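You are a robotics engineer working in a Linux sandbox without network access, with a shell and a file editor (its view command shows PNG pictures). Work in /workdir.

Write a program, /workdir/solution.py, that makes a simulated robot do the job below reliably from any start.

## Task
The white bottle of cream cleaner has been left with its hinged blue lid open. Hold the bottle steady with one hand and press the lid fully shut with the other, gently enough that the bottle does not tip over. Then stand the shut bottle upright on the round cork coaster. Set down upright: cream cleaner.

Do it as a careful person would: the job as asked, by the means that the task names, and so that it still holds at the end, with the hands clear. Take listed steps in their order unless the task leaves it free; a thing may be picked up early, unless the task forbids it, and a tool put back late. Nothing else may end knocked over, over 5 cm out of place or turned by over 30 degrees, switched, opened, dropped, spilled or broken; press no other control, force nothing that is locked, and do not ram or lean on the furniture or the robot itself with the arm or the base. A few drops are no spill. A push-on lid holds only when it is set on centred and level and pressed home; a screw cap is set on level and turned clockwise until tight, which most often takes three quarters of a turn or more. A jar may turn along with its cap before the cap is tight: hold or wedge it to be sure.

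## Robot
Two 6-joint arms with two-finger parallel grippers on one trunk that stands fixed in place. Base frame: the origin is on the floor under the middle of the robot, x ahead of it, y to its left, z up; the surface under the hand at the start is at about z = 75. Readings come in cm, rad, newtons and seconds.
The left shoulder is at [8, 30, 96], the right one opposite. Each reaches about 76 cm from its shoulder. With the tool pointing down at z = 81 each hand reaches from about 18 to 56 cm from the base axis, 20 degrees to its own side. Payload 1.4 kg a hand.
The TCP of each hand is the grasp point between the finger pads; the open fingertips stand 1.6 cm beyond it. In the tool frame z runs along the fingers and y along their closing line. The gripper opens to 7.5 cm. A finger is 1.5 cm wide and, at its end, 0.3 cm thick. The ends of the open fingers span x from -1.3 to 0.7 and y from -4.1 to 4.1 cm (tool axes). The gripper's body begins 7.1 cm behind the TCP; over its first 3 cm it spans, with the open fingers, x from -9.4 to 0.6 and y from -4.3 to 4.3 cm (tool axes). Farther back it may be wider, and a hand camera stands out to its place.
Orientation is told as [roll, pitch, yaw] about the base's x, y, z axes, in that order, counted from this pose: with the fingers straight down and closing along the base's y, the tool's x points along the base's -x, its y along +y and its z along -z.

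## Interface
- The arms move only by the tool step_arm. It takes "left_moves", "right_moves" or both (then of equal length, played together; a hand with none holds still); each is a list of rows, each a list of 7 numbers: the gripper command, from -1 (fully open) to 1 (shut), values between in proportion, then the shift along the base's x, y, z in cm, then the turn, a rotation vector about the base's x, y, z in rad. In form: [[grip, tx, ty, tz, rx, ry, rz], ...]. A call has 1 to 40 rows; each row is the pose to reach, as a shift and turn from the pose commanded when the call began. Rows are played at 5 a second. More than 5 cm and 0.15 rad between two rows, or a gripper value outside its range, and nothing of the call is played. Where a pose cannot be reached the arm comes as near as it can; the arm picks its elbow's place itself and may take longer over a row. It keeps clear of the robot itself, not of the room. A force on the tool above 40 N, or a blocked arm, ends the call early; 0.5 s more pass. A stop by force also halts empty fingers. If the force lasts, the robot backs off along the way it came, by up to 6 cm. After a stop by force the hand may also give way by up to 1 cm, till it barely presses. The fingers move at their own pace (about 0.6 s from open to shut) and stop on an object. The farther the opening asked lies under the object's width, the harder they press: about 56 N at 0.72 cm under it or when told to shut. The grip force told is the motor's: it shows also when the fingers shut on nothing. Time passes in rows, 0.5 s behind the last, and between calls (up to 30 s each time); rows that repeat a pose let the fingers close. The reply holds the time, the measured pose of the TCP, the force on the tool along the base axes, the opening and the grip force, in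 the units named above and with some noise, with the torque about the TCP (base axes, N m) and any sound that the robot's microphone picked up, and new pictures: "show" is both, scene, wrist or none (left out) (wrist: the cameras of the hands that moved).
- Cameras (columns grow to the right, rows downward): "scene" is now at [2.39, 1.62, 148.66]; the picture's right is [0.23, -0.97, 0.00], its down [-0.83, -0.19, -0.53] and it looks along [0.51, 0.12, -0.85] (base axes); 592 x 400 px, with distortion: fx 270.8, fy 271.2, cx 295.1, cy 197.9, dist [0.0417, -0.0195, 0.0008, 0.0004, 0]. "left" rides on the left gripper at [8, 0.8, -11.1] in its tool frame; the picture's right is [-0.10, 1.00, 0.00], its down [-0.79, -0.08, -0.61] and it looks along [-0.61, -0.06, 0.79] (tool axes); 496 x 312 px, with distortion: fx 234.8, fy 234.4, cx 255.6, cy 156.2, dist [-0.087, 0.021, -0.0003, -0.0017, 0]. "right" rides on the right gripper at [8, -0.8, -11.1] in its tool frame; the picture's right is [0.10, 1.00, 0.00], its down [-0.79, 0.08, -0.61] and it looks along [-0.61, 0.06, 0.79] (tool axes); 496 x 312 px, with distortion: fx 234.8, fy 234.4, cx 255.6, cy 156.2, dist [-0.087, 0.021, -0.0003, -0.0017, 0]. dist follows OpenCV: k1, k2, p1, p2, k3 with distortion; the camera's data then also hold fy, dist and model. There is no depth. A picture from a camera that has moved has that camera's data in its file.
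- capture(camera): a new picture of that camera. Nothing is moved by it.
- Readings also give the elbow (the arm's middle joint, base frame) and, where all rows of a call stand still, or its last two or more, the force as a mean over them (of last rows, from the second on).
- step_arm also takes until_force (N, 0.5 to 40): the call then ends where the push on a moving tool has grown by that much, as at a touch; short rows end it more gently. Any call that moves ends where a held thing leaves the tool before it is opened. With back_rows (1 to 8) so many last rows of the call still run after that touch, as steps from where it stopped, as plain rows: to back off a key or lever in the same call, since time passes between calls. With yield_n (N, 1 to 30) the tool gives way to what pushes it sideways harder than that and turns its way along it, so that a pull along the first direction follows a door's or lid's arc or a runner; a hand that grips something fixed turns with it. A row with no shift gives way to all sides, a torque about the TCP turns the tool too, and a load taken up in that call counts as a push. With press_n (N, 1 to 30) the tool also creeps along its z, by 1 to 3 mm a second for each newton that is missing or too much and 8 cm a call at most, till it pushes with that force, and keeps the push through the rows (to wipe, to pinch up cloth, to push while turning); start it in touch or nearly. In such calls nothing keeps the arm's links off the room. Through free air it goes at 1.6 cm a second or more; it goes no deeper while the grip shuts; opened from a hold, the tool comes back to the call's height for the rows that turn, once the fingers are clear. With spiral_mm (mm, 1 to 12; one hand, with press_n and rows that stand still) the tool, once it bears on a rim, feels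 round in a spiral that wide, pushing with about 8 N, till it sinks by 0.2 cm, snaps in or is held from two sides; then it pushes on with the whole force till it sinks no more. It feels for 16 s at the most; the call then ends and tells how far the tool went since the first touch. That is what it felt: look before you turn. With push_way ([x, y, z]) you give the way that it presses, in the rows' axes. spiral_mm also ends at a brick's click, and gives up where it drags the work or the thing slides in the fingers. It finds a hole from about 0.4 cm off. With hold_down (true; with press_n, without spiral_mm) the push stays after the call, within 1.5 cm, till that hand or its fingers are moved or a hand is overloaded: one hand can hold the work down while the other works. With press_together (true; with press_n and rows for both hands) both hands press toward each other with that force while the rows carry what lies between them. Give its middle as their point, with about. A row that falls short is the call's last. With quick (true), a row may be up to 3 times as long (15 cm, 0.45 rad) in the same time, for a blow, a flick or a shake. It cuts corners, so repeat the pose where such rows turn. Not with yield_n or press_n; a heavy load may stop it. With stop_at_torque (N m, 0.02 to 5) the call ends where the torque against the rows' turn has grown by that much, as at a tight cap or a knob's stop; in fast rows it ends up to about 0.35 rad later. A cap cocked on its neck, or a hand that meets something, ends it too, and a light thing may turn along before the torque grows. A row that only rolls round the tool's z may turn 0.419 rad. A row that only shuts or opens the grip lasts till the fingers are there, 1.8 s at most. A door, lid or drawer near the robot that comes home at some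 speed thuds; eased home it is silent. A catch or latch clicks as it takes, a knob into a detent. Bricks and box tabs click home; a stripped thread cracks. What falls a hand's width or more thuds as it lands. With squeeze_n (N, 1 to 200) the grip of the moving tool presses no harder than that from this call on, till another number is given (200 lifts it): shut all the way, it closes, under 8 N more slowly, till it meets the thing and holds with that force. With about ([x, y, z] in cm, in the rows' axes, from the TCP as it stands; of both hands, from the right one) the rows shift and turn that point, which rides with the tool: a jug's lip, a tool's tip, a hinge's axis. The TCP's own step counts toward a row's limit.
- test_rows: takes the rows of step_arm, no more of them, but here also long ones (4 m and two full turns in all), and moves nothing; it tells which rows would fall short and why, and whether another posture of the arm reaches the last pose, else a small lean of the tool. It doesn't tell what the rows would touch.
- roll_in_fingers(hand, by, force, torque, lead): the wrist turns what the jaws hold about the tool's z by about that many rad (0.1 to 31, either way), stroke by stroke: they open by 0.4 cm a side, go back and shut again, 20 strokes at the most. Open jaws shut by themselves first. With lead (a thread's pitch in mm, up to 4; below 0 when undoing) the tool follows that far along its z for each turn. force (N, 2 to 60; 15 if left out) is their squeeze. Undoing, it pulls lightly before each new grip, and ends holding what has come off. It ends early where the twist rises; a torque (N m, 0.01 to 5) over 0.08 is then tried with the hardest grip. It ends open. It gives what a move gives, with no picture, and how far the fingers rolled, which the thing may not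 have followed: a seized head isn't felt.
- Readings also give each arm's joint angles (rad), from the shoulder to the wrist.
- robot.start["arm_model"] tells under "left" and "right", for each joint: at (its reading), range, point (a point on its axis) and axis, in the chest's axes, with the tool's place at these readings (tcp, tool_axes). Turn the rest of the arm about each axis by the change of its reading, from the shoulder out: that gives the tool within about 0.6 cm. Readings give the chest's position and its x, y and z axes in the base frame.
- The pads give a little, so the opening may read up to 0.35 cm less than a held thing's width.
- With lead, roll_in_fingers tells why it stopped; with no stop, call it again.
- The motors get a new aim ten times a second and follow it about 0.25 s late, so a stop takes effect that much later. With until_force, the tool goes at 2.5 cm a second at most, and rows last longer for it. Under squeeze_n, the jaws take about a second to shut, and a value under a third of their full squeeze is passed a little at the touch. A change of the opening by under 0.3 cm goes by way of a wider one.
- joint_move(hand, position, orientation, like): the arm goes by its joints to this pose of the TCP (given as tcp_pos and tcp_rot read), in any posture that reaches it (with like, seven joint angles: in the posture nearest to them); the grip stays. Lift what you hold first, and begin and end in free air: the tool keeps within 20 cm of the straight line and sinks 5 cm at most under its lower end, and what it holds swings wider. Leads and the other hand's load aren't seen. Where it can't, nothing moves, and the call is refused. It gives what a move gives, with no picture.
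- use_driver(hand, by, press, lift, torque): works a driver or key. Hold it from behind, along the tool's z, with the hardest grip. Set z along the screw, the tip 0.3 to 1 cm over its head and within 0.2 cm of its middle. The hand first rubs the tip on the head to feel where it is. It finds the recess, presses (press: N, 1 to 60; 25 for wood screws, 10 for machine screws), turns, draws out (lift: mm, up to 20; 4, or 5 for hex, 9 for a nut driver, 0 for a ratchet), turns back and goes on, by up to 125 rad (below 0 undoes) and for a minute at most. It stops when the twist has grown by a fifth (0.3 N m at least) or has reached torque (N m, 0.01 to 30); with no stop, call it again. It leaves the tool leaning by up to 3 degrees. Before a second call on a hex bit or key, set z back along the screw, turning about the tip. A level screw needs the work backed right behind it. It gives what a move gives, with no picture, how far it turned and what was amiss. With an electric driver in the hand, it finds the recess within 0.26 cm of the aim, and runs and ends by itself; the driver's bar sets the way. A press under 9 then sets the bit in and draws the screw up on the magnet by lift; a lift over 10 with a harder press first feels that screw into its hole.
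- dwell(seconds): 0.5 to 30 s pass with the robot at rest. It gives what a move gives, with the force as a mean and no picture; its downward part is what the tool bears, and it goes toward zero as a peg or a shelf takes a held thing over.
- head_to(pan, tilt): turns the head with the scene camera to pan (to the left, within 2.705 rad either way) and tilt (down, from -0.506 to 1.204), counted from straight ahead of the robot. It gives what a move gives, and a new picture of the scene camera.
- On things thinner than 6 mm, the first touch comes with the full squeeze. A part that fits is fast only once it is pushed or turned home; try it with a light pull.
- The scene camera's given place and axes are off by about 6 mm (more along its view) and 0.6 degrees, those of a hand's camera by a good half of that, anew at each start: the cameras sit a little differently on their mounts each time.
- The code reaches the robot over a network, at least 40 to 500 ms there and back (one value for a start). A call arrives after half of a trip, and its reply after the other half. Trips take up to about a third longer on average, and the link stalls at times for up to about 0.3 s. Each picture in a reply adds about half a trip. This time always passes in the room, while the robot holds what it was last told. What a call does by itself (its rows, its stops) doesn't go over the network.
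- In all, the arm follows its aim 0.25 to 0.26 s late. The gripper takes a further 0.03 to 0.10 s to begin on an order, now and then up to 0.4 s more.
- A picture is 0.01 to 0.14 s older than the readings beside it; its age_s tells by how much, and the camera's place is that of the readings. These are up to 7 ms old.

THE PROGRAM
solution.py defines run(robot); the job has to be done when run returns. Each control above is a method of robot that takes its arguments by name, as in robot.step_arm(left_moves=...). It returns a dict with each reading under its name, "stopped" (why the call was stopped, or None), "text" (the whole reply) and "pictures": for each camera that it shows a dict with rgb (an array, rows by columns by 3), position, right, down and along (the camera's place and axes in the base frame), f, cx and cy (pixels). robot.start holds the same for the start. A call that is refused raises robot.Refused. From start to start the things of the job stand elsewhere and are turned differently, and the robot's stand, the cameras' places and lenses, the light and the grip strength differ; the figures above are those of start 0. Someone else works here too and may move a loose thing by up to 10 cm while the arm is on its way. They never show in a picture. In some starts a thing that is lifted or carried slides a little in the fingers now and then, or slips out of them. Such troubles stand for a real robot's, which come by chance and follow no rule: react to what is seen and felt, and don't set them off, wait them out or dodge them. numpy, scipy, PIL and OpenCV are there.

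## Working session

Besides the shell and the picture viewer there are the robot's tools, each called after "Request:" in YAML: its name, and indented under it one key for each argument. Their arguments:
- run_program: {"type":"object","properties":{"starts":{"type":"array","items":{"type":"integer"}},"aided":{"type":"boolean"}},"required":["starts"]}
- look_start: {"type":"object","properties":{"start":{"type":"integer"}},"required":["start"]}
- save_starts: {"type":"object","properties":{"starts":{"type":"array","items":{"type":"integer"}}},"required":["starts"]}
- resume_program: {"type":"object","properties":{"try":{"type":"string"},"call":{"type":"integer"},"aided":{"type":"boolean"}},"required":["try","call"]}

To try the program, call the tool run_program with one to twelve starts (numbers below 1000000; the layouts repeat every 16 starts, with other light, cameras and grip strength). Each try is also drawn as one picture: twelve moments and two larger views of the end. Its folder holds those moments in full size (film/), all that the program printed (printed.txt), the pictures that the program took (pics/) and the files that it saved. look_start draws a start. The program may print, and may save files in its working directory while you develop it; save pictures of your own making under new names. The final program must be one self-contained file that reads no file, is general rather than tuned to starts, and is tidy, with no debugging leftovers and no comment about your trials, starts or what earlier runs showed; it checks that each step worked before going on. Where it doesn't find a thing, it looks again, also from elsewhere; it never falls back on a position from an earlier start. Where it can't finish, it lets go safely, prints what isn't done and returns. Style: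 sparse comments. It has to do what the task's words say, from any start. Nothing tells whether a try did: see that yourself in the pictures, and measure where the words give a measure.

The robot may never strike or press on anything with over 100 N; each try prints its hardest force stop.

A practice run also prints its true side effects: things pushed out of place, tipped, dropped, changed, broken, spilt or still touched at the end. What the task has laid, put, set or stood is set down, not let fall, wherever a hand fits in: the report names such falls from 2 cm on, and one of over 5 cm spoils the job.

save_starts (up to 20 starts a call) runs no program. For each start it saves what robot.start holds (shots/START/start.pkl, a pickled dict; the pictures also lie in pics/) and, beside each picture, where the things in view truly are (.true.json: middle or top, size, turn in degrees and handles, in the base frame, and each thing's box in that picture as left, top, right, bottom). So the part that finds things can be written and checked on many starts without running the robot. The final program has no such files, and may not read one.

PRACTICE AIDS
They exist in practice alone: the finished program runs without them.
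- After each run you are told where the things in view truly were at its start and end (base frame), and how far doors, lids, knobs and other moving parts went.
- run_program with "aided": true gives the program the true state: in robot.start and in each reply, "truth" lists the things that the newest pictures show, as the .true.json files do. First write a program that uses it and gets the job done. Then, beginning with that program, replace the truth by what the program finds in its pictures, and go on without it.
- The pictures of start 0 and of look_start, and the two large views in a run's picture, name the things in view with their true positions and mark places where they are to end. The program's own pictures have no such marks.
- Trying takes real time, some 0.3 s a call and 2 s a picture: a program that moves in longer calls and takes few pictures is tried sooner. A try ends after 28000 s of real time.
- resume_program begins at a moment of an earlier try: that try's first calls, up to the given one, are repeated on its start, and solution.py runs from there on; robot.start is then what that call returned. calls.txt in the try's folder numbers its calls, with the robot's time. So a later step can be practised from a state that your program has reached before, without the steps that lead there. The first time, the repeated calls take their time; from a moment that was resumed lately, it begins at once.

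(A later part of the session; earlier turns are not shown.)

View /workdir/pics/zoom.png

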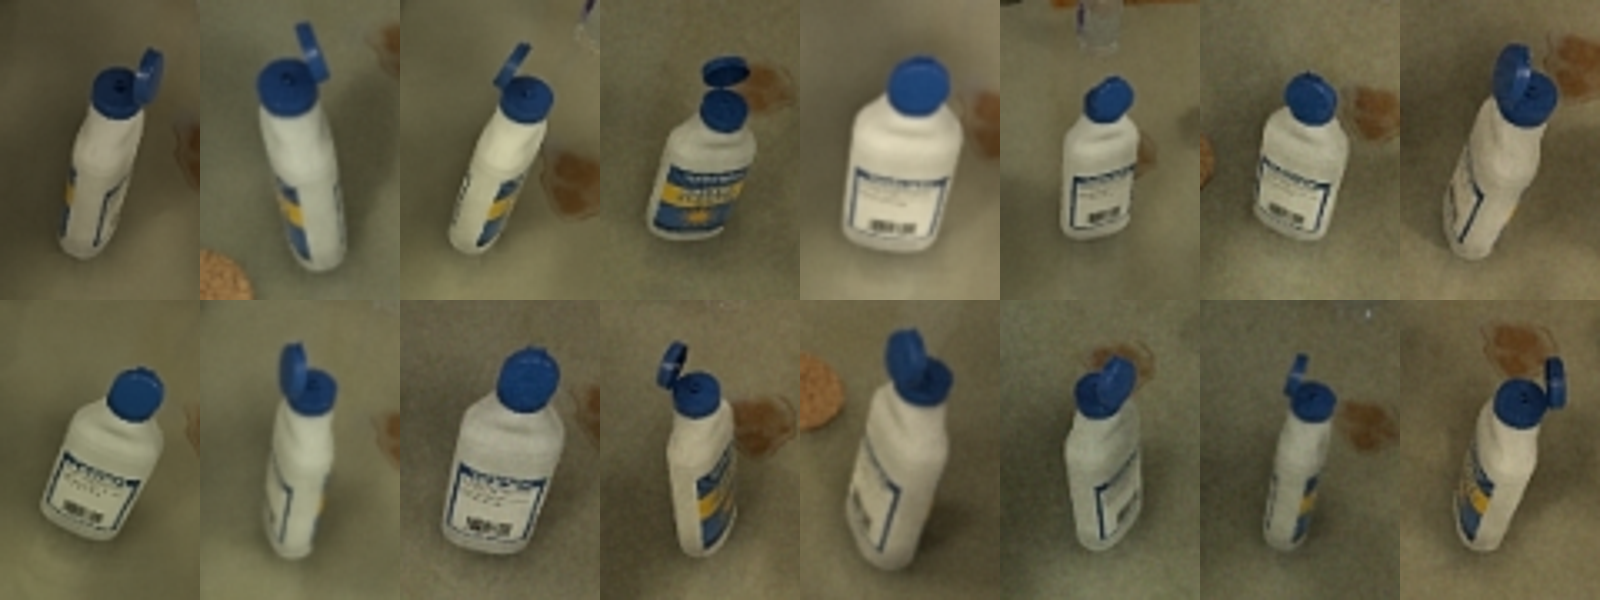

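View /workdir/pics/sheetall.png

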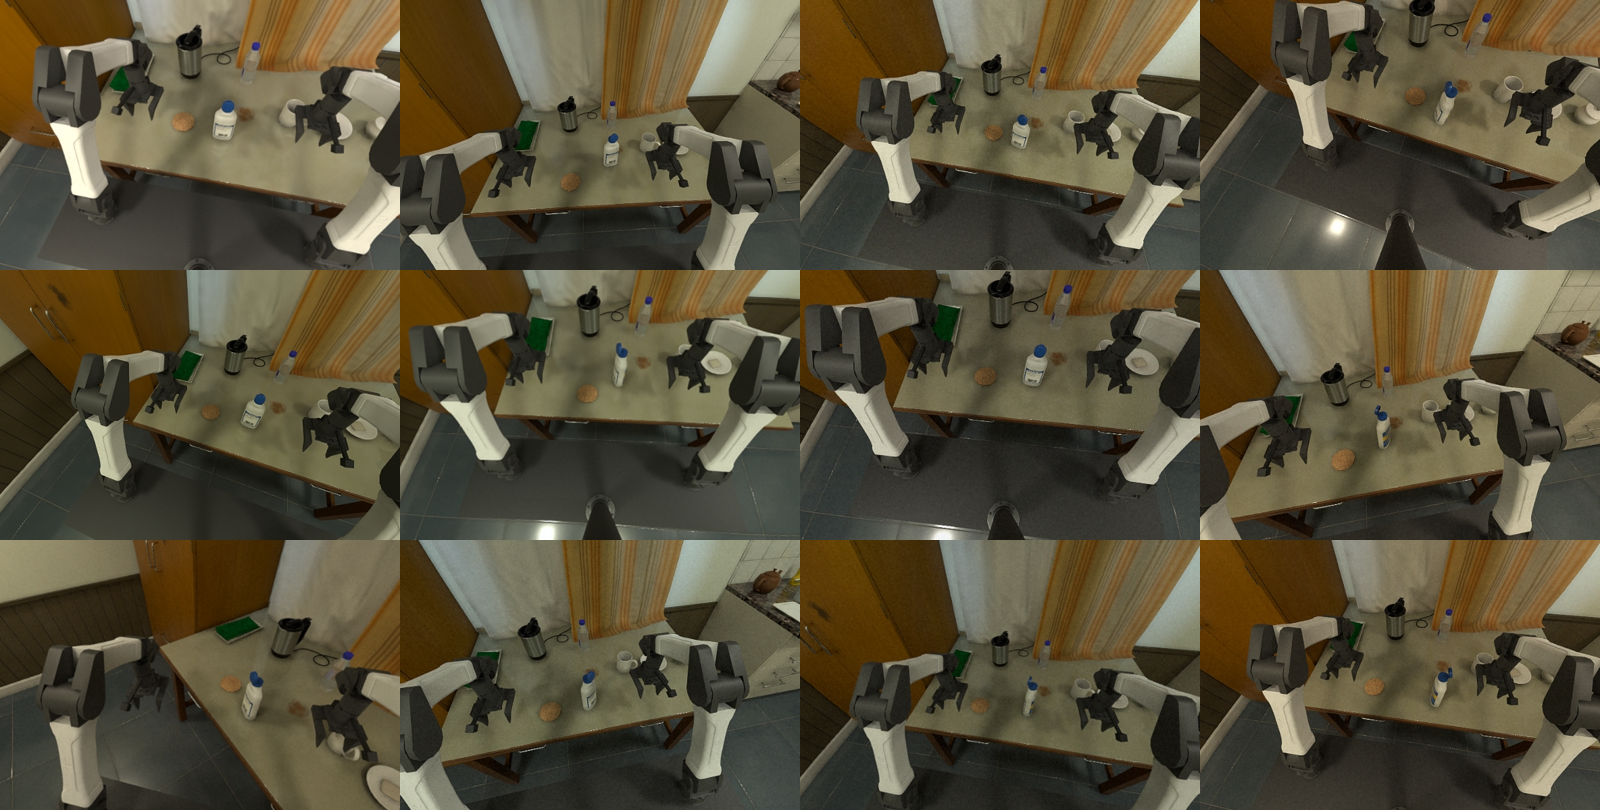

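```bash
mkdir -p /workdir/dev; cd /workdir; cat > dev/kin.py <<'E'
import numpy as np
from scipy.spatial.transform import Rotation as Rot

DOWN = np.diag([-1.0, 1.0, -1.0])
UP = np.array([0.0, 0.0, 1.0])


def unit(v):
    return np.asarray(v, float) / np.linalg.norm(v)


def turn(rotvec):
    return Rot.from_rotvec(rotvec).as_matrix()


def rotvec(R):
    return Rot.from_matrix(R).as_rotvec()


def flat(angle):
    return np.array([np.cos(angle), np.sin(angle), 0.0])


def wrap(angle):
    return (angle + np.pi) % (2 * np.pi) - np.pi


def tool_axes(heading, dip):
    """Fingers toward `heading`, `dip` under the level, closing line level."""
    z = np.cos(dip) * flat(heading) - np.sin(dip) * UP
    y = flat(heading + np.pi / 2)
    return np.column_stack([np.cross(y, z), y, z])


class Chain:
    """Kinematics of one arm, from the robot's own arm model."""

    def __init__(self, start, side):
        m = start["arm_model"][side]
        keep = [i for i, a in enumerate(m["axis"]) if np.any(a)]
        self.keep, self.n = keep, len(m["axis"])
        axes, origin = np.array(start["chest axes"]).T, np.array(start["chest position"])
        self.at = np.array(m["at"])[keep]
        self.range = np.array(m["range"])[keep]
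        self.point = np.array(m["point"])[keep] @ axes.T + origin
        self.axis = np.array([unit(axes @ m["axis"][i]) for i in keep])
        self.tcp = axes @ m["tcp"] + origin
        self.R = Rot.from_matrix(axes @ np.array(m["tool_axes"]).T).as_matrix()

    def forward(self, q):
        R, t, points, axes = np.eye(3), np.zeros(3), [], []
        for p, a, d in zip(self.point, self.axis, q - self.at):
            points.append(R @ p + t)
            axes.append(R @ a)
            K = np.array([[0, -a[2], a[1]], [a[2], 0, -a[0]], [-a[1], a[0], 0]])
            S = np.eye(3) + np.sin(d) * K + (1 - np.cos(d)) * K @ K
            t = t + R @ (p - S @ p)
            R = R @ S
        return R @ self.tcp + t, R @ self.R, np.array(points), np.array(axes)

    def solve(self, pos, R, q=None):
        """Joint angles for a tool pose, or None."""
        q = self.at.copy() if q is None else np.array(q, float)
        for _ in range(60):
            p, S, points, axes = self.forward(q)
            e = np.r_[(pos - p) / 20, rotvec(R @ S.T)]
            if np.abs(e).max() < 1e-3:
                return q
            J = np.vstack([np.cross(axes, p - points).T / 20, axes.T])
            step = J.T @ np.linalg.solve(J @ J.T + 0.002 * np.eye(6), e)
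            q = np.clip(q + step * min(1, 0.4 / np.abs(step).max()), *self.range.T)
        return None

    def margin(self, q):
        return -1.0 if q is None else float(np.minimum(q - self.range[:, 0], self.range[:, 1] - q).min())
E
cat > dev/reach.py <<'E'
import sys,pickle; sys.path.insert(0,'dev')
from kin import *
s=pickle.load(open('shots/0/start.pkl','rb'))
C={k:Chain(s,k) for k in('left','right')}
D=np.radians
for name,z,dips in(('hold',86.5,(5,15,25)),('press',98,(30,45,60,70))):
  for xy in((41,-11),(47,-3),(57.5,-10),(56,3)):
    for side in C:
        for dip in dips:
            out=[]
            for h in range(-120,121,15):
                q=C[side].solve(np.r_[xy,z],tool_axes(D(h),D(dip)))
                out.append('  .' if q is None else '%3d'%np.degrees(C[side].margin(q)))
            print(name,xy,side[0],dip,''.join(out))
print(' '*20,list(range(-120,121,15)))
E
time python3 dev/reach.py
```

```text
hold (41, -11) l 5   3 16 27 19 15 14 17 23 23  7  .  .  .  .  .  .  .
hold (41, -11) l 15  13 22 37 41 35 34 38 43 27 15  .  .  .  .  .  .  .
hold (41, -11) l 25  23 30 42 58 55 54 58 48 34 25  .  .  .  .  .  .  .
hold (41, -11) r 5   .  .  .  .  .  .  7 11  .  .  .  .  0 15  4  .  .
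hold (41, -11) r 15   .  .  .  .  .  7 15 28 23 18 16 19 25 25 14  .  .
hold (41, -11) r 25   .  .  .  .  . 21 25 36 29 24 23 25 31 33 24 14  .
hold (47, -3) l 5   .  5 20 22 16 12 13 17 24 17  3  .  .  .  .  .  .
hold (47, -3) l 15   . 14 25 41 37 33 33 38 38 23 13  .  .  .  .  .  .
hold (47, -3) l 25   . 24 33 46 58 53 53 59 44 31 23  .  .  .  .  .  .
hold (47, -3) r 5   .  .  .  .  .  .  7 22 15  9  6  7 12 21 13  3  .
hold (47, -3) r 15   .  .  .  .  .  1 15 27 40 31 28 29 35 34 20 13  .
hold (47, -3) r 25   .  .  .  .  . 14 25 34 48 48 45 46 51 40 28 23  .
hold (57.5, -10) l 5   .  . 23 40 38 34 34 38 39 22  .  .  .  .  .  .  .
hold (57.5, -10) l 15   .  . 27 43 57 52 53 57 42 27  .  .  .  .  .  .  .
hold (57.5, -10) l 25   .  . 24 47 63 65 65 62 47 20  .  .  .  .  .  .  .
hold (57.5, -10) r 5   .  .  .  .  .  6 21 27 20 17 17 21 28 18  4  .  .
hold (57.5, -10) r 15   .  .  .  .  . 15 26 42 40 36 37 42 39 24 14  .  .
hold (57.5, -10) r 25   .  .  .  .  . 24 33 47 61 56 57 60 44 31 24  .  .
hold (56, 3) l 5   .  . 11 27 27 21 19 20 25 31 14  .  .  .  .  .  .
hold (56, 3) l 15   .  . 18 31 48 41 38 40 46 34 20  .  .  .  .  .  .
hold (56, 3) l 25   .  . 27 37 52 61 58 60 55 40 28  .  .  .  .  .  .
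hold (56, 3) r 5   .  .  .  .  .  . 10 26 33 27 24 25 30 34 17  3  .
hold (56, 3) r 15   .  .  .  .  .  . 17 30 46 46 43 44 50 37 22  .  .
hold (56, 3) r 25   .  .  .  .  .  . 26 36 50 66 62 64 57 42 30  .  .
press (41, -11) l 30   . 34 46 60 76 75 66 51 38 22  .  .  .  .  .  .  .
press (41, -11) l 45   . 20 40 52 57 58 55 46 30  .  .  .  .  .  .  .  .
press (41, -11) l 60   .  .  . 17 23 24 20  .  .  .  .  .  .  .  .  .  .
press (41, -11) l 70   .  .  .  .  .  .  .  .  .  .  .  .  .  .  .  .  .
press (41, -11) r 30   .  .  .  .  . 14 30 40 48 43 42 44 49 37 29  8  .
press (41, -11) r 45   .  .  .  .  . 15 34 49 59 60 59 61 57 46 30 11  .
press (41, -11) r 60   .  .  .  .  1 13 23 32 39 42 44 42 38 31 21 10  .
press (41, -11) r 70   .  .  .  .  3 10 16 22 26 28 29 28 25 21 15  9  2
press (47, -3) l 30   . 21 37 49 64 71 72 61 47 35 12  .  .  .  .  .  .
press (47, -3) l 45   .  . 30 46 55 60 59 54 44 27  .  .  .  .  .  .  .
press (47, -3) l 60   .  .  . 16 25 28 28 23 13  .  .  .  .  .  .  .  .
press (47, -3) l 70   .  .  .  .  .  .  .  .  .  .  .  .  .  .  .  .  .
press (47, -3) r 30   .  .  .  .  .  . 30 38 51 65 62 63 58 44 33 12  .
press (47, -3) r 45   .  .  .  .  .  . 19 39 52 60 63 62 56 46 29  4  .
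press (47, -3) r 60   .  .  .  .  .  .  4 18 27 33 35 35 30 23 11  .  .
press (47, -3) r 70   .  .  .  .  .  .  .  .  7 11 13 13  9  2  .  .  .
press (57.5, -10) l 30   .  .  .  . 45 53 53 45  .  .  .  .  .  .  .  .  .
press (57.5, -10) l 45   .  .  .  .  .  .  .  .  .  .  .  .  .  .  .  .  .
press (57.5, -10) l 60   .  .  .  .  .  .  .  .  .  .  .  .  .  .  .  .  .
press (57.5, -10) l 70   .  .  .  .  .  .  .  .  .  .  .  .  .  .  .  .  .
press (57.5, -10) r 30   .  .  .  .  .  . 37 50 64 79 78 62 47 36  .  .  .
press (57.5, -10) r 45   .  .  .  .  .  . 23 42 52 56 56 51 39 17  .  .  .
press (57.5, -10) r 60   .  .  .  .  .  .  .  .  . 16 14  .  .  .  .  .  .
press (57.5, -10) r 70   .  .  .  .  .  .  .  .  .  .  .  .  .  .  .  .  .
press (56, 3) l 30   .  . 21 41 54 69 84 73 57 44 32  .  .  .  .  .  .
press (56, 3) l 45   .  .  . 24 42 51 54 52 45 29  .  .  .  .  .  .  .
press (56, 3) l 60   .  .  .  .  .  .  .  .  .  .  .  .  .  .  .  .  .
press (56, 3) l 70   .  .  .  .  .  .  .  .  .  .  .  .  .  .  .  .  .
press (56, 3) r 30   .  .  .  .  .  .  . 40 53 68 78 75 59 45  .  .  .
press (56, 3) r 45   .  .  .  .  .  .  .  . 17 40 46 44 33  .  .  .  .
press (56, 3) r 60   .  .  .  .  .  .  .  .  .  .  .  .  .  .  .  .  .
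press (56, 3) r 70   .  .  .  .  .  .  .  .  .  .  .  .  .  .  .  .  .
                     [-120, -105, -90, -75, -60, -45, -30, -15, 0, 15, 30, 45, 60, 75, 90, 105, 120]
real	0m10.202s
user	0m10.124s
sys	0m0.116s
```

```bash
cd /workdir; cat > dev/explore1.py <<'E'
import pickle
D = np.radians
LOG = []

class Bot:
    def __init__(self, robot):
        self.robot, self.r = robot, robot.start
        self.grip = {"left": -1.0, "right": -1.0}
    def pose(self, s):
        return np.array(self.r[s + "_tcp_pos"]), Rot.from_euler("xyz", self.r[s + "_tcp_rot"]).as_matrix() @ DOWN
    def step(self, s, d, rv, speed=3.0, hold=0, **kw):
        n = int(max(1, np.ceil(np.linalg.norm(d) / speed), np.ceil(np.linalg.norm(rv) / 0.12)))
        rows = [[self.grip[s], *map(float, np.r_[d, rv] * k / n)] for k in list(range(1, n + 1)) + [n] * hold]
        self.r = self.robot.step_arm(**{s + "_moves": rows}, **kw)
        return self.r
    def go(self, s, p, R, fix=1, **kw):
        for k in range(1 + fix):
            p0, R0 = self.pose(s)
            self.step(s, p - p0, rotvec(R @ R0.T), **kw)
            p1, R1 = self.pose(s)
            print(s, k, "err", np.round(p1 - p, 2), np.round(np.degrees(rotvec(R1 @ R.T)), 1), "F", self.r[s + "_ft_force"], self.r["stopped"])
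    def snap(self, cam, tag=""):
        r = self.robot.capture(camera=cam)
        LOG.append(dict(tag=tag, cam=cam, reply=r, last={k: v for k, v in self.r.items() if k != "pictures"}))
        return r

def run(robot):
    b = Bot(robot)
    t = {t["name"]: t for t in robot.start["truth"] if "centre" in t} if isinstance(robot.start["truth"], list) else robot.start["truth"]
    print(type(robot.start["truth"]), str(robot.start["truth"])[:300])
    c = np.array(t["cream cleaner"]["centre"])
    try:
        r = robot.head_to(pan=0.0, tilt=0.9)
        print(r["text"])
        LOG.append(dict(tag="head", cam="scene", reply=r))
        for s, heads in (("left", (-85, -60, -35, -13, 10)), ("right", (85, 60, 35, 10))):
            p0, R0 = b.pose(s)
            b.go(s, p0 + [0, 0, 8], R0, fix=0)
            for h in heads:
                for back, z, dip in ((11, 92, 33), (5, 97.5, 40)):
                    b.go(s, np.r_[c[:2], z] - back * flat(D(h)), tool_axes(D(h), D(dip)))
                    r = b.snap(s, f"{h} {back}")
                b.go(s, np.r_[c[:2], 95] - 12 * flat(D(h)), tool_axes(D(h), D(35)), fix=0)
            b.snap("scene")
            b.go(s, p0 + [0, 0, 8], tool_axes(0, D(60)), fix=0)
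        print(r["text"], list(r.keys()))
    finally:
        pickle.dump(LOG, open("log.pkl", "wb"))
E
cat dev/kin.py dev/explore1.py > solution.py
```

```text
(no output)
```

Request:
run_program:
  starts: [0]
  aided: true

```text
start 0: the program ran to its end; ended at 64 s after 70 calls; force stops 0; side effects: none; picture: runs/002_start0/film.png
truly, at the start (base frame, cm): cream cleaner middle [46.9, 0.9, 85.3], turned 167.0 degrees; cream cleaner flip lid middle [46.4, -1.1, 97.7], turned to 80.0 degrees (shut 0.0, open 150.0); coaster top [42.9, 16.1, 75.6], turned 68.0 degrees; coaster middle [42.9, 16.1, 75.3], turned 68.0 degrees; mug middle [56.5, -30.0, 79.7], turned -125.0 degrees; sundries drawer middle [44.7, -35.2, 63.8], slid to 0.0 (shut 0.0, open 31.0); cutlery drawer middle [44.7, 23.5, 63.8], slid to 0.0 (shut 0.0, open 31.0); tea bag middle [57.5, -46.5, 76.1]; saucer middle [57.5, -46.5, 76.0], turned -90.0 degrees; sugar bowl lid middle [57.0, -63.5, 82.6], turned -90.0 degrees; sugar bowl middle [57.0, -63.5, 78.2], turned -90.0 degrees; white tray middle [72.6, 47.9, 75.8], turned -87.0 degrees; face cloth middle [72.4, 49.3, 76.4], its own corners [[58.9, 44.6, 77.3], [59.1, 53.7, 77.3], [85.3, 53.6, 77.0], [85.0, 44.4, 76.7]], 36% lying open; kettle lid middle [79.1, 19.7, 92.5], turned -13.0 degrees; kettle base middle [78.9, 19.8, 76.1], turned -13.0 degrees; steel kettle middle [81.6, 19.2, 85.2], turned -13.0 degrees
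truly, at the end (base frame, cm): cream cleaner middle [46.9, 0.9, 85.3], turned 167.0 degrees; cream cleaner flip lid middle [46.4, -1.1, 97.7], turned to 80.0 degrees (shut 0.0, open 150.0); coaster top [42.9, 16.1, 75.6], turned 68.0 degrees; mug middle [56.5, -30.0, 79.7], turned -125.0 degrees; coaster middle [42.9, 16.1, 75.3], turned 68.0 degrees; tea bag middle [57.5, -46.5, 76.1]; saucer middle [57.5, -46.5, 76.0], turned -90.0 degrees; sundries drawer middle [44.7, -35.2, 63.8], slid to 0.0 (shut 0.0, open 31.0); cutlery drawer middle [44.7, 23.5, 63.8], slid to 0.0 (shut 0.0, open 31.0); sugar bowl lid middle [57.0, -63.5, 82.6], turned -90.0 degrees; kettle lid middle [79.1, 19.7, 92.5], turned -13.0 degrees; sugar bowl middle [57.0, -63.5, 78.2], turned -90.0 degrees; white tray middle [72.6, 47.9, 75.8], turned -87.0 degrees; face cloth middle [72.4, 49.3, 76.4], its own corners [[58.9, 44.6, 77.3], [59.1, 53.7, 77.3], [85.3, 53.6, 77.0], [85.0, 44.4, 76.7]], 36% lying open; bottle cap middle [77.4, -8.9, 95.5], turned 162.0 degrees; steel kettle middle [81.6, 19.2, 85.2], turned -13.0 degrees
truly, parts that move: cream cleaner flip lid turns from 0 (shut) to 150 (open) degrees: 80 at the start, 80 to 80 on the way, 80 at the end; sundries drawer slides from 0 (shut) to 310 (open) mm: 0 at the start, 0 to 0 on the way, 0 at the end; cutlery drawer slides from 0 (shut) to 310 (open) mm: 0 at the start, 0 to 0 on the way, 0 at the end
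 0.8 0.1] F [4.0, -1.9, 1.2] None
left 0 err [-0.09  0.15  0.12] [-0.  -0.3 -0.3] F [-2.1, 6.8, -1.4] None
left 1 err [-0.02 -0.01 -0.02] [ 0.1 -0.2 -0.2] F [-1.2, 3.5, -0.4] None
left 0 err [ 0.02 -0.19  0.22] [-0.4 -0.1  0.4] F [-3.7, 3.4, -2.0] None
left 1 err [ 0.07 -0.13  0.21] [-0.3 -0.   0.1] F [-0.1, 0.6, 1.1] None
left 0 err [ 0.09 -0.04 -0.45] [ 0.9  0.4 -0.3] F [1.7, -2.3, 1.8] None
left 0 err [-0.17  0.16  0.18] [-0.8 -0.5  0.1] F [-3.1, 6.0, -1.1] None
left 1 err [ 0.07 -0.06  0.1 ] [-0.  -0.1  0.2] F [-1.6, 4.7, -0.7] None
left 0 err [-0.25  0.08  0.  ] [ 0.2 -0.6 -0.2] F [-3.4, 5.7, -2.4] None
left 1 err [ 0.07 -0.05 -0.02] [ 0.1  0.2 -0.2] F [-3.6, 8.6, -2.5] None
left 0 err [ 0.14 -0.3  -0.47] [0.3 1.1 0.3] F [3.3, -6.5, 0.1] None
left 0 err [-0.15  0.35  0.32] [-0.1 -0.9  0.4] F [-4.3, -0.1, -3.9] None
right 0 err [-0.05  0.05 -0.58] [-0.   0.9  0.1] F [-1.5, -0.5, -2.6] None
right 0 err [-0.15 -0.35  0.74] [ 0.6  0.3 -0.7] F [-8.4, 0.0, -0.7] None
right 1 err [0.08 0.12 0.17] [ 0.5 -0.4  0.2] F [-8.8, 0.3, -0.3] None
right 0 err [0.17 0.12 0.1 ] [ 0.4 -0.4  0.7] F [-6.2, -2.7, -2.1] None
right 1 err [0.12 0.09 0.03] [-0.1  0.  -0.2] F [3.8, 0.1, 2.0] None
right 0 err [ 0.05 -0.04 -0.77] [-0.7  0.9 -0.2] F [0.7, 1.3, 0.3] None
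right 0 err [-0.09 -0.09  0.25] [ 0.  -0.1  0.4] F [4.0, -0.4, 2.0] None
right 1 err [-0.06 -0.02  0.24] [ 0.1 -0.1  0.2] F [1.4, -1.1, 0.6] None
right 0 err [-0.11  0.01  0.03] [ 0.3 -0.6  0. ] F [-7.2, -4.6, -2.8] None
right 1 err [0.07 0.03 0.04] [-0.  -0.3 -0.2] F [-6.5, -3.4, -2.5] None
right 0 err [ 0.08  0.06 -0.4 ] [-0.6  1.3 -0.4] F [6.6, 2.4, 0.5] None
right 0 err [-0.01  0.05  0.18] [-0.2 -0.7  0.6] F [2.5, 1.8, 1.9] None
right 1 err [-0.03 -0.01  0.13] [ 0.2 -0.4  0. ] F [0.7, 1.3, 0.9] None
right 0 err [-0.39 -0.01 -0.14] [ 0.2  0.  -0.2] F [-4.5, -4.5, -2.4] None
right 1 err [ 0.11 -0.01  0.08] [ 0.2 -0.1 -0.2] F [-1.7, -0.1, -2.3] None
right 0 err [ 0.22 -0.03 -0.51] [-0.7  1.2 -0. ] F [3.9, 3.3, 0.6] None
right 0 err [-0.15 -0.05  0.5 ] [ 0.2 -0.9  0.3] F [-1.9, -6.8, -0.7] None
right 1 err [-0.02 -0.09 -0.11] [-0.2 -0.2 -0.1] F [-2.7, -3.5, -3.1] None
right 0 err [-0.16  0.28  0.03] [ 0.4 -0.2 -0.4] F [-6.0, -5.8, -2.6] None
right 1 err [ 0.07 -0.03  0.  ] [ 0.1 -0.1  0. ] F [-2.9, -3.5, -1.3] None
right 0 err [ 0.25  0.04 -0.43] [-0.8  0.9  0.4] F [0.6, -2.0, -2.2] None
right 0 err [-0.23 -0.11  0.26] [ 0.2 -1.  -0.5] F [-3.8, 0.0, -2.7] None
taken ['stopped', 'text', 'taken', 'truth', 'pictures']
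```

```bash
cd /workdir; ls runs/002_start0 runs/002_start0/pics | head -30; head -30 runs/002_start0/printed.txt | cut -c1-400; cat > dev/sheet.py <<'E'
import sys,glob
from PIL import Image,ImageDraw
def sheet(files,out,cols=3,scale=1.0):
    ims=[Image.open(f).convert('RGB') for f in files]
    w,h=int(496*scale),int(312*scale)
    W=Image.new('RGB',(cols*w,-(-len(ims)//cols)*h))
    for j,(f,im) in enumerate(zip(files,ims)):
        if 'scene' not in f and 'film' not in f: im=im.rotate(180)
        im=im.resize((w,h),Image.BICUBIC); ImageDraw.Draw(im).text((2,2),f.split('/')[-1],fill=(255,255,0))
        W.paste(im,(j%cols*w,j//cols*h))
    W.save(out)
if __name__=='__main__':
    sheet(sys.argv[3:],'pics/s.png',int(sys.argv[1]),float(sys.argv[2]))
E
python3 dev/sheet.py 3 1 $(ls runs/002_start0/pics/*left.png | head -10 | tail -9)
```

```text
runs/002_start0:
calls.txt
film
film.png
log.pkl
pics
printed.txt
solution.py

runs/002_start0/pics:
000_left.json
000_left.png
000_right.json
000_right.png
000_scene.json
000_scene.png
001_scene.json
001_scene.png
006_left.json
006_left.png
009_left.json
009_left.png
014_left.json
014_left.png
017_left.json
017_left.png
022_left.json
022_left.png
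025_left.json
025_left.png
<class 'list'> [{'name': 'cream cleaner', 'centre': [46.9, 0.9, 85.3], 'size': [8.0, 4.6, 20.5], 'yaw': 167.0, 'tilt': 0, 'foot_top_z': [75.0, 95.5]}, {'name': 'cream cleaner flip lid', 'centre': [46.4, -1.1, 97.7], 'handles': [[46.6, -0.4, 99.8]], 'moves': 'turns', 'axis': [0.97, -0.22, 0.0], 'pivot': [46.5, -1.0
time_s: 1.2
left_tcp_pos: [39.76, 29.95, 88.52]
left_tcp_rot: [0.005, -0.004, -0.011]
left_ft_force: [-0.3, 0.4, 0.1]
left_wrist_torque: [-0.02, -0.02, -0.04]
left_gripper_width: 7.5
left_finger_force: 0.0
left_joint angles: [0.005, 0.466, 0.0, 1.628, 1.044, 1.576, -0.003]
left_elbow: [19.79, 29.9, 119.6]
right_tcp_pos: [39.83, -29.76, 88.43]
right_tcp_rot: [0.005, -0.005, 0.01]
right_ft_force: [-0.6, 0.2, 0.5]
right_wrist_torque: [-0.02, -0.03, 0.01]
right_gripper_width: 7.5
right_finger_force: 0.0
right_joint angles: [0.005, 0.468, 0.0, 1.628, 1.04, 1.566, -0.005]
right_elbow: [19.9, -29.9, 119.61]
chest position: [0.0, -0.0, 95.99]
chest axes: [[1.0, 0.0, 0.0], [0.0, 1.0, 0.0], [0.0, 0.0, 1.0]]
head pan, tilt: [0.002, 0.899]
left 0 err [-0.28 -0.09 -0.52] [ 0.   1.  -0.1] F [0.7, 0.3, -2.5] None
left 0 err [0.14 0.33 0.52] [-0.8  0.2  0.9] F [-4.4, 0.8, -0.1] None
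left 1 err [-0.04 -0.2   0.21] [-0.5 -0.2 -0.5] F [0.9, 0.3, 1.1] None
left 0 err [ 0.12 -0.06  0.22] [-0.4 -0.7 -0.5] F [-5.2, 0.9, -2.3] None
left 1 err [-0.02  0.06 -0.13] [ 0.2  0.2 -0.1] F [-3.1, 0.7, -0.7] None
left 0 err [ 0.11 -0.11 -0.93] [1.2 1.4 0.7] F [1.8, -0.2, -0.4] None
left 0 err [ 0.05 -0.04  0.52] [-0.2 -0.7 -0.5] F [6.0, -1.3, -1.0] None
left 1 err [0.   0.06 0.38] [-0.1 -0.3 -0.1] F [4.4, -1.0, 1.3] None
left 0 err [-0.21  0.19 -0.18] [-0.2 -0.4  0.1] F [-0.2, 1.5, -0.5] None
```

View /workdir/pics/s.png

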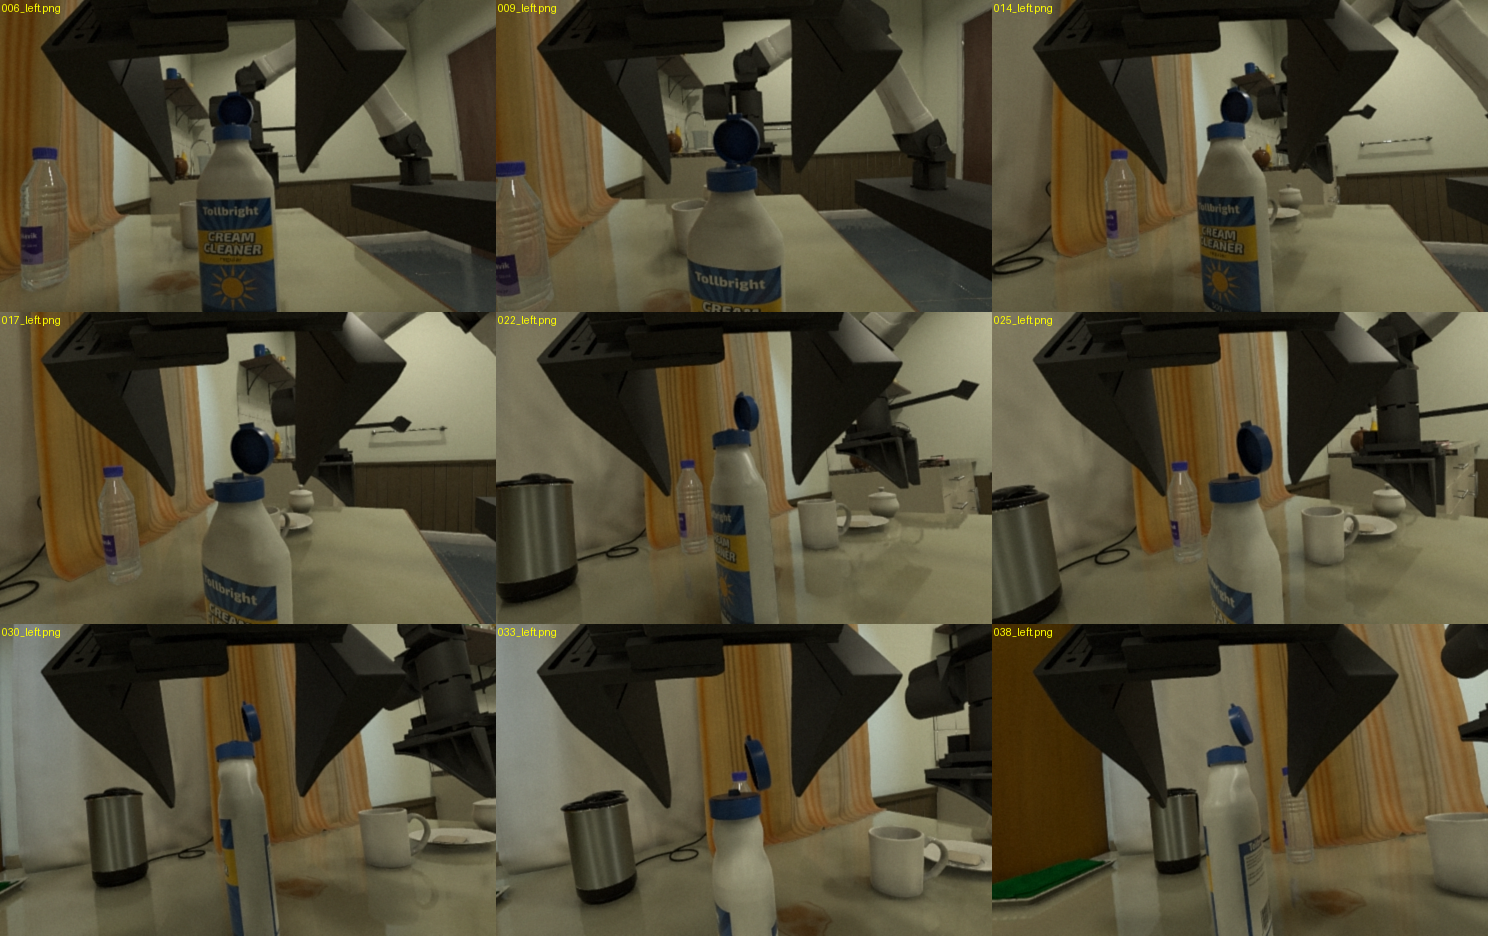

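```bash
cd /workdir; python3 - <<'E'
from PIL import Image
import glob, numpy as np
W=Image.new('RGB',(1500,900))
f=lambda n:Image.open(f'runs/002_start0/pics/{n}.png').convert('RGB').rotate(180)
for j,(n,x,y) in enumerate((('009_left',238,155),('017_left',245,158),('025_left',248,155),('033_left',246,155))):
    im=f(n).crop((x-47,y-50,x+47,y+50)).resize((375,400),Image.BICUBIC).point(lambda v:min(255,v*2))
    W.paste(im,(j*375,0))
fs=sorted(glob.glob('runs/002_start0/pics/*right.png'))[1:]
print(fs)
for j,n in enumerate(fs[:6]):
    im=Image.open(n).convert('RGB').rotate(180).crop((160,0,316,312)).resize((250,500),Image.BICUBIC).point(lambda v:min(255,v*1.5))
    W.paste(im,(j*250,400))
W.save('pics/s.png')
E
```

```text
['runs/002_start0/pics/049_right.png', 'runs/002_start0/pics/052_right.png', 'runs/002_start0/pics/057_right.png', 'runs/002_start0/pics/060_right.png', 'runs/002_start0/pics/065_right.png', 'runs/002_start0/pics/068_right.png', 'runs/002_start0/pics/073_right.png', 'runs/002_start0/pics/076_right.png']
```

View /workdir/pics/s.png

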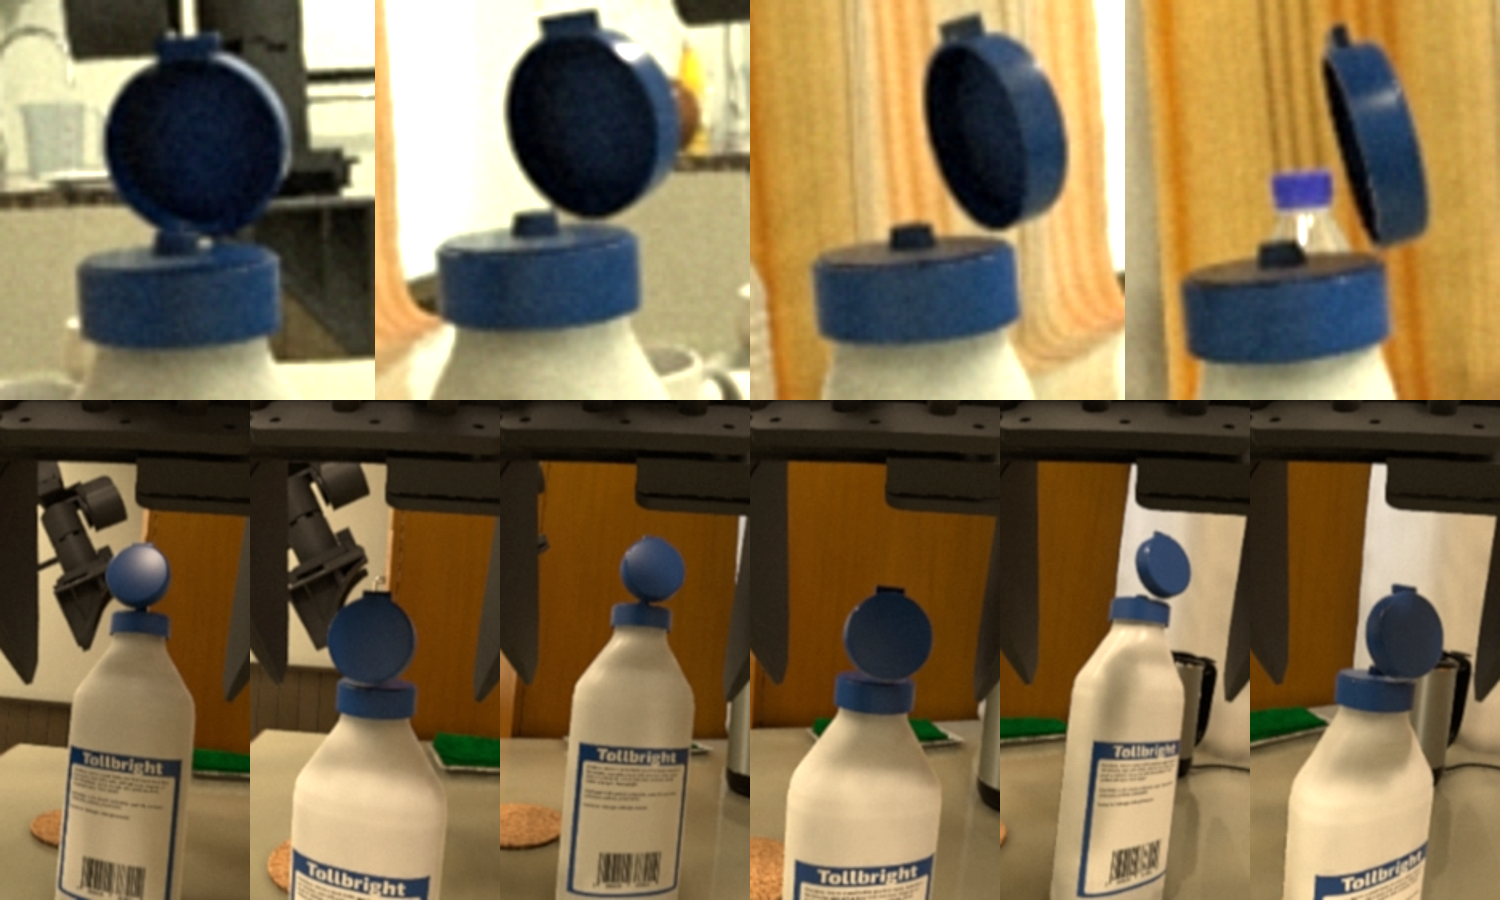

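```bash
cd /workdir; cat > dev/shapefit.py <<'E'
import sys,pickle,json; sys.path.insert(0,'dev')
from kin import *
import cv2
from scipy.optimize import least_squares
from scipy.ndimage import map_coordinates
from PIL import Image

def project(pic,P):
    q=(P-pic['position'])@np.array([pic['right'],pic['down'],pic['along']]).T
    x,y=q[...,0]/q[...,2],q[...,1]/q[...,2]
    k1,k2,p1,p2,k3=pic['dist']; r=x*x+y*y; s=1+r*(k1+r*(k2+r*k3))
    return np.stack([pic['f']*(x*s+2*p1*x*y+p2*(r+2*x*x))+pic['cx'],pic['fy']*(y*s+p1*(r+2*y*y)+2*p2*x*y)+pic['cy']],-1)
def ring(a,b,n,z,t):
    r=(np.abs(np.cos(t))**n+np.abs(np.sin(t))**n)**(-1/n)
    return np.stack([a*r*np.cos(t),b*r*np.sin(t),z+0*t],-1)
S0=dict(a=4.0,b=2.3,n=3.2,a14=3.95,b14=2.28,a155=3.5,b155=2.15,a17=2.7,b17=1.95,a185=1.8,b185=1.7,rc=1.8,zc=19.1,rl=1.8,l0=20.65,l1=21.5,lw=3.3,lz0=1.5,lz1=11.5,bw=3.3,bz0=1.5,bz1=11.5,y0=6.5,y1=9.3)
T=np.linspace(0,2*np.pi,96,endpoint=False)
def tang(pts,cam):
    d=pts[:,:2]-cam[:2]; m=d.mean(0); a=np.arctan2(m[0]*d[:,1]-m[1]*d[:,0],d@m); return np.argmin(a),np.argmax(a)
def samples(S,cam,lid):
    """list of (points, inward hint, kind); fixed counts"""
    P=[];Tn=[];K=[];I=[]
    zs=np.r_[np.arange(1.5,13.1,0.5),14,15.5,17,18.5]
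    A=np.interp(zs,[13,14,15.5,17,18.5],[S['a'],S['a14'],S['a155'],S['a17'],S['a185']]);B=np.interp(zs,[13,14,15.5,17,18.5],[S['b'],S['b14'],S['b155'],S['b17'],S['b185']])
    N=np.interp(zs,[14,18.5],[S['n'],2])
    sil=[[],[]]
    for z,a,b,n in zip(zs,A,B,N):
        r=ring(a,b,n,z,T)
        for k,i in enumerate(tang(r,cam)): sil[k].append(r[i])
    for s in sil:
        s=np.array(s);t=np.gradient(s,axis=0);t[:-4]=[0,0,1];P.append(s);Tn.append(t);I.append(s*[0,0,1]-s);K+=[0]*len(s)
    for sg,w,z0,z1 in((-1,S['lw'],S['lz0'],S['lz1']),(1,S['bw'],S['bz0'],S['bz1'])):
        f=lambda x,z:np.stack([x+0*z,sg*S['b']*(1-np.abs(x/S['a'])**S['n'])**(1/S['n'])+0*z,z+0*x],-1)
        xs=np.linspace(-w,w,14)[1:-1];z=np.linspace(z0,z1,18)[1:-1]
        for p,t,i in((f(xs,z0),f(xs+.01,z0)-f(xs,z0),[0,0,1.]),(f(xs,z1),f(xs+.01,z1)-f(xs,z1),[0,0,-1.]),(f(w,z),f(w,z+.01)-f(w,z),f(w-.01,z)-f(w,z)),(f(-w,z),f(w,z+.01)-f(w,z),f(-w+.01,z)-f(-w,z))):
            x=p[:,0];nr=np.stack([np.sign(x)*np.abs(x/S['a'])**(S['n']-1)/S['a'],sg*np.abs(p[:,1]/S['b'])**(S['n']-1)/S['b'],0*x],-1);nr/=np.linalg.norm(nr,axis=1)[:,None]
            v=cam-p;v/=np.linalg.norm(v,axis=1)[:,None]
            P.append(p);Tn.append(t);I.append(i+0*p);K+=list(np.where((nr*v).sum(1)>0.25,1,-1))
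    t=T[::3]
    Rl=turn([-lid,0,0]);pv=np.array([0,2.0,20.7])
    for r,z0,z1,R,o in((S['rc'],S['zc'],20.5,np.eye(3),np.zeros(3)),(S['rl'],S['l0'],S['l1'],Rl,pv-Rl@pv)):
        c=R.T@(cam-o);rad=np.stack([np.cos(t),np.sin(t),0*t],-1);front=(rad@c-r)>0
        for z,sg in((z0,-1),(z1,1)):
            p=rad*r+[0,0,z];face=(c[2]-z)*sg>0
            ok=front!=face
            if R is not Rl and sg<0: ok=front
            if R is not Rl and sg>0: ok=ok&(np.abs(p[:,0])>0.6)&(p[:,1]<0.5)
            if R is Rl: ok=ok&(np.abs(p[:,0])>0.7)
            P.append(p@R.T+o);Tn.append(np.cross(UP,rad)@R.T);I.append(([0,0,(z0+z1)/2]-p)@R.T);K+=list(np.where(ok,2,-1))
        a0=np.arctan2(c[1],c[0]);da=np.arccos(min(1,r/np.hypot(*c[:2])))
        for sg in(-1,1):
            p=r*flat(a0+sg*da)+np.linspace(z0,z1,6)[1:-1,None]*UP
            P.append(p@R.T+o);Tn.append((UP+0*p)@R.T);I.append((-p*[1,1,0])@R.T);K+=[2 if (R is not Rl or np.hypot(*c[:2])>0.4*np.linalg.norm(c-[0,0,21])) else -1]*4
    return np.vstack(P),np.vstack(Tn),np.vstack(I),np.array(K)
def world(x,base):
    R=turn(x[3:6])@base[1]; return base[0]+x[:3]+[0,0,15]-R@[0,0,15],R
def uvs(S,x,v):
    p,R=world(x,v['base']);P,Tn,I,K=samples(S,R.T@(v['pic']['position']-p),np.radians(80))
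    u=project(v['pic'],P@R.T+p);t=project(v['pic'],(P+1e-2*Tn)@R.T+p)-u;i=project(v['pic'],(P+1e-2*I)@R.T+p)-u
    n=np.stack([-t[:,1],t[:,0]],-1);n/=np.linalg.norm(n,axis=1)[:,None]+1e-12;n*=-np.sign((n*i).sum(1))[:,None]
    return u,n,K
def match(v,u,n,K,rng):
    s=np.arange(-rng-2,rng+2.01,0.5);q=u[:,None]+n[:,None]*s[None,:,None]
    pr=cv2.remap(v['img'],q[...,0].astype('f4'),q[...,1].astype('f4'),cv2.INTER_LINEAR,borderMode=cv2.BORDER_REPLICATE)
    g=np.linalg.norm(pr[:,5:-3]-pr[:,3:-5],axis=2)
    bl=np.clip((np.log((pr[...,2]+6)/(pr[...,0]+6))+0.15)/0.6,0,1);db=bl[:,:-8]-bl[:,8:]
    sc=np.where(K[:,None]>0,np.sqrt(g)*np.clip(db,0,0.4)*2.5,np.sqrt(g)*0.6*(bl[:,:-8]<.3))*np.exp(-0.5*(s[4:-4]/rng)**2)
    j=np.clip(sc.argmax(1),1,sc.shape[1]-2);r=np.arange(len(u))
    for _ in range(2):
        j=np.clip(j+(g[r,j+1]>g[r,j])*1-(g[r,j-1]>g[r,j])*1,1,sc.shape[1]-2)
    a,b,c=g[r,j-1],g[r,j],g[r,j+1];off=s[4:-4][j]+0.5*np.clip(0.5*(a-c)/np.minimum(a-2*b+c,-1e-6),-1,1)
    w=np.clip(sc.max(1)/3,0,1)*(K>=0)*(u[:,0]>3)*(u[:,0]<492)*(u[:,1]>3)*(u[:,1]<255)
    return u+n*off[:,None],w
def fitpose(S,v,rngs):
    for rng in rngs:
        u,n,K=uvs(S,v['x'],v);m,w=match(v,u,n,K,rng)
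        f=lambda x:np.r_[w*((uvs(S,x,v)[0]-m)*n).sum(1),x[3:]/0.15]
        v['x']=least_squares(f,v['x'],loss='cauchy',f_scale=max(0.5,rng/5),max_nfev=4,diff_step=None,x_scale=[1,1,1,.05,.05,.05]).x
def draw(S,views,out):
    W=Image.new('RGB',(9*176,2*468))
    for j,v in enumerate(views[:18]):
        im=cv2.resize(np.clip(v['pic']['rgb']*1.4,0,255).astype('u1'),None,fx=3,fy=3,interpolation=cv2.INTER_CUBIC)
        u,n,K=uvs(S,v['x'],v)
        for p,k in zip(u,K):
            if k>=0: cv2.circle(im,tuple(int(round(c*3+1)) for c in p),2,((255,0,0),(0,255,0),(255,255,0))[k],-1)
        cx=int(np.median(u[K==2][:,0])*3)
        W.paste(Image.fromarray(im).crop((cx-176,0,cx+176,936)).rotate(180).resize((176,468),Image.LANCZOS),(j%9*176,j//9*468))
    W.save(out)
if __name__=='__main__':
    L=pickle.load(open('runs/002_start0/log.pkl','rb'));views=[];S=dict(S0)
    for e in L:
        if e['cam']=='scene':continue
        pic=e['reply']['pictures'][e['cam']];v=dict(pic=pic,cam=e['cam'],tag=e['tag'],last=e['last'],img=cv2.GaussianBlur(pic['rgb'].astype('f4'),(0,0),0.6),base=(np.array([46.9,0.9,75.]),turn([0,0,np.radians(167)])),x=np.zeros(6))
        im=v['img'];bl=np.clip((np.log((im[...,2]+6)/(im[...,0]+6))+0.15)/0.6,0,1);best=(-1,)
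        for roll in np.radians(np.arange(-8,9,2)):
            x=np.r_[0,0,0,roll*pic['along']];u,n,K=uvs(S,x,v);k=(K>0)&(u[:,1]>20)
            dx,dy=np.meshgrid(np.arange(-40,41,1.5),np.arange(-40,41,1.5));d=np.stack([dx.ravel(),dy.ravel()],-1)
            sm=lambda q:cv2.remap(bl.astype('f4'),q[...,0].astype('f4'),q[...,1].astype('f4'),1)
            q=u[k][None]+d[:,None];sc=((sm(q-2.5*n[k])-sm(q+2.5*n[k]))*K[k]).mean(1);j=sc.argmax()
            if sc[j]>best[0]:
                dist=np.linalg.norm(v['base'][0]+[0,0,20]-pic['position']);x[:3]=(d[j,0]*pic['right']+d[j,1]*pic['down'])*dist/pic['f'];best=(sc[j],x)
        v['x']=best[1];fitpose(S,v,(9,7,5,4,3));views.append(v)
    draw(S,views,'pics/s.png');pickle.dump(views,open('dev/views.pkl','wb'))
E
time python3 dev/shapefit.py
```

```text
real	0m13.734s
user	0m13.496s
sys	0m0.520s
```

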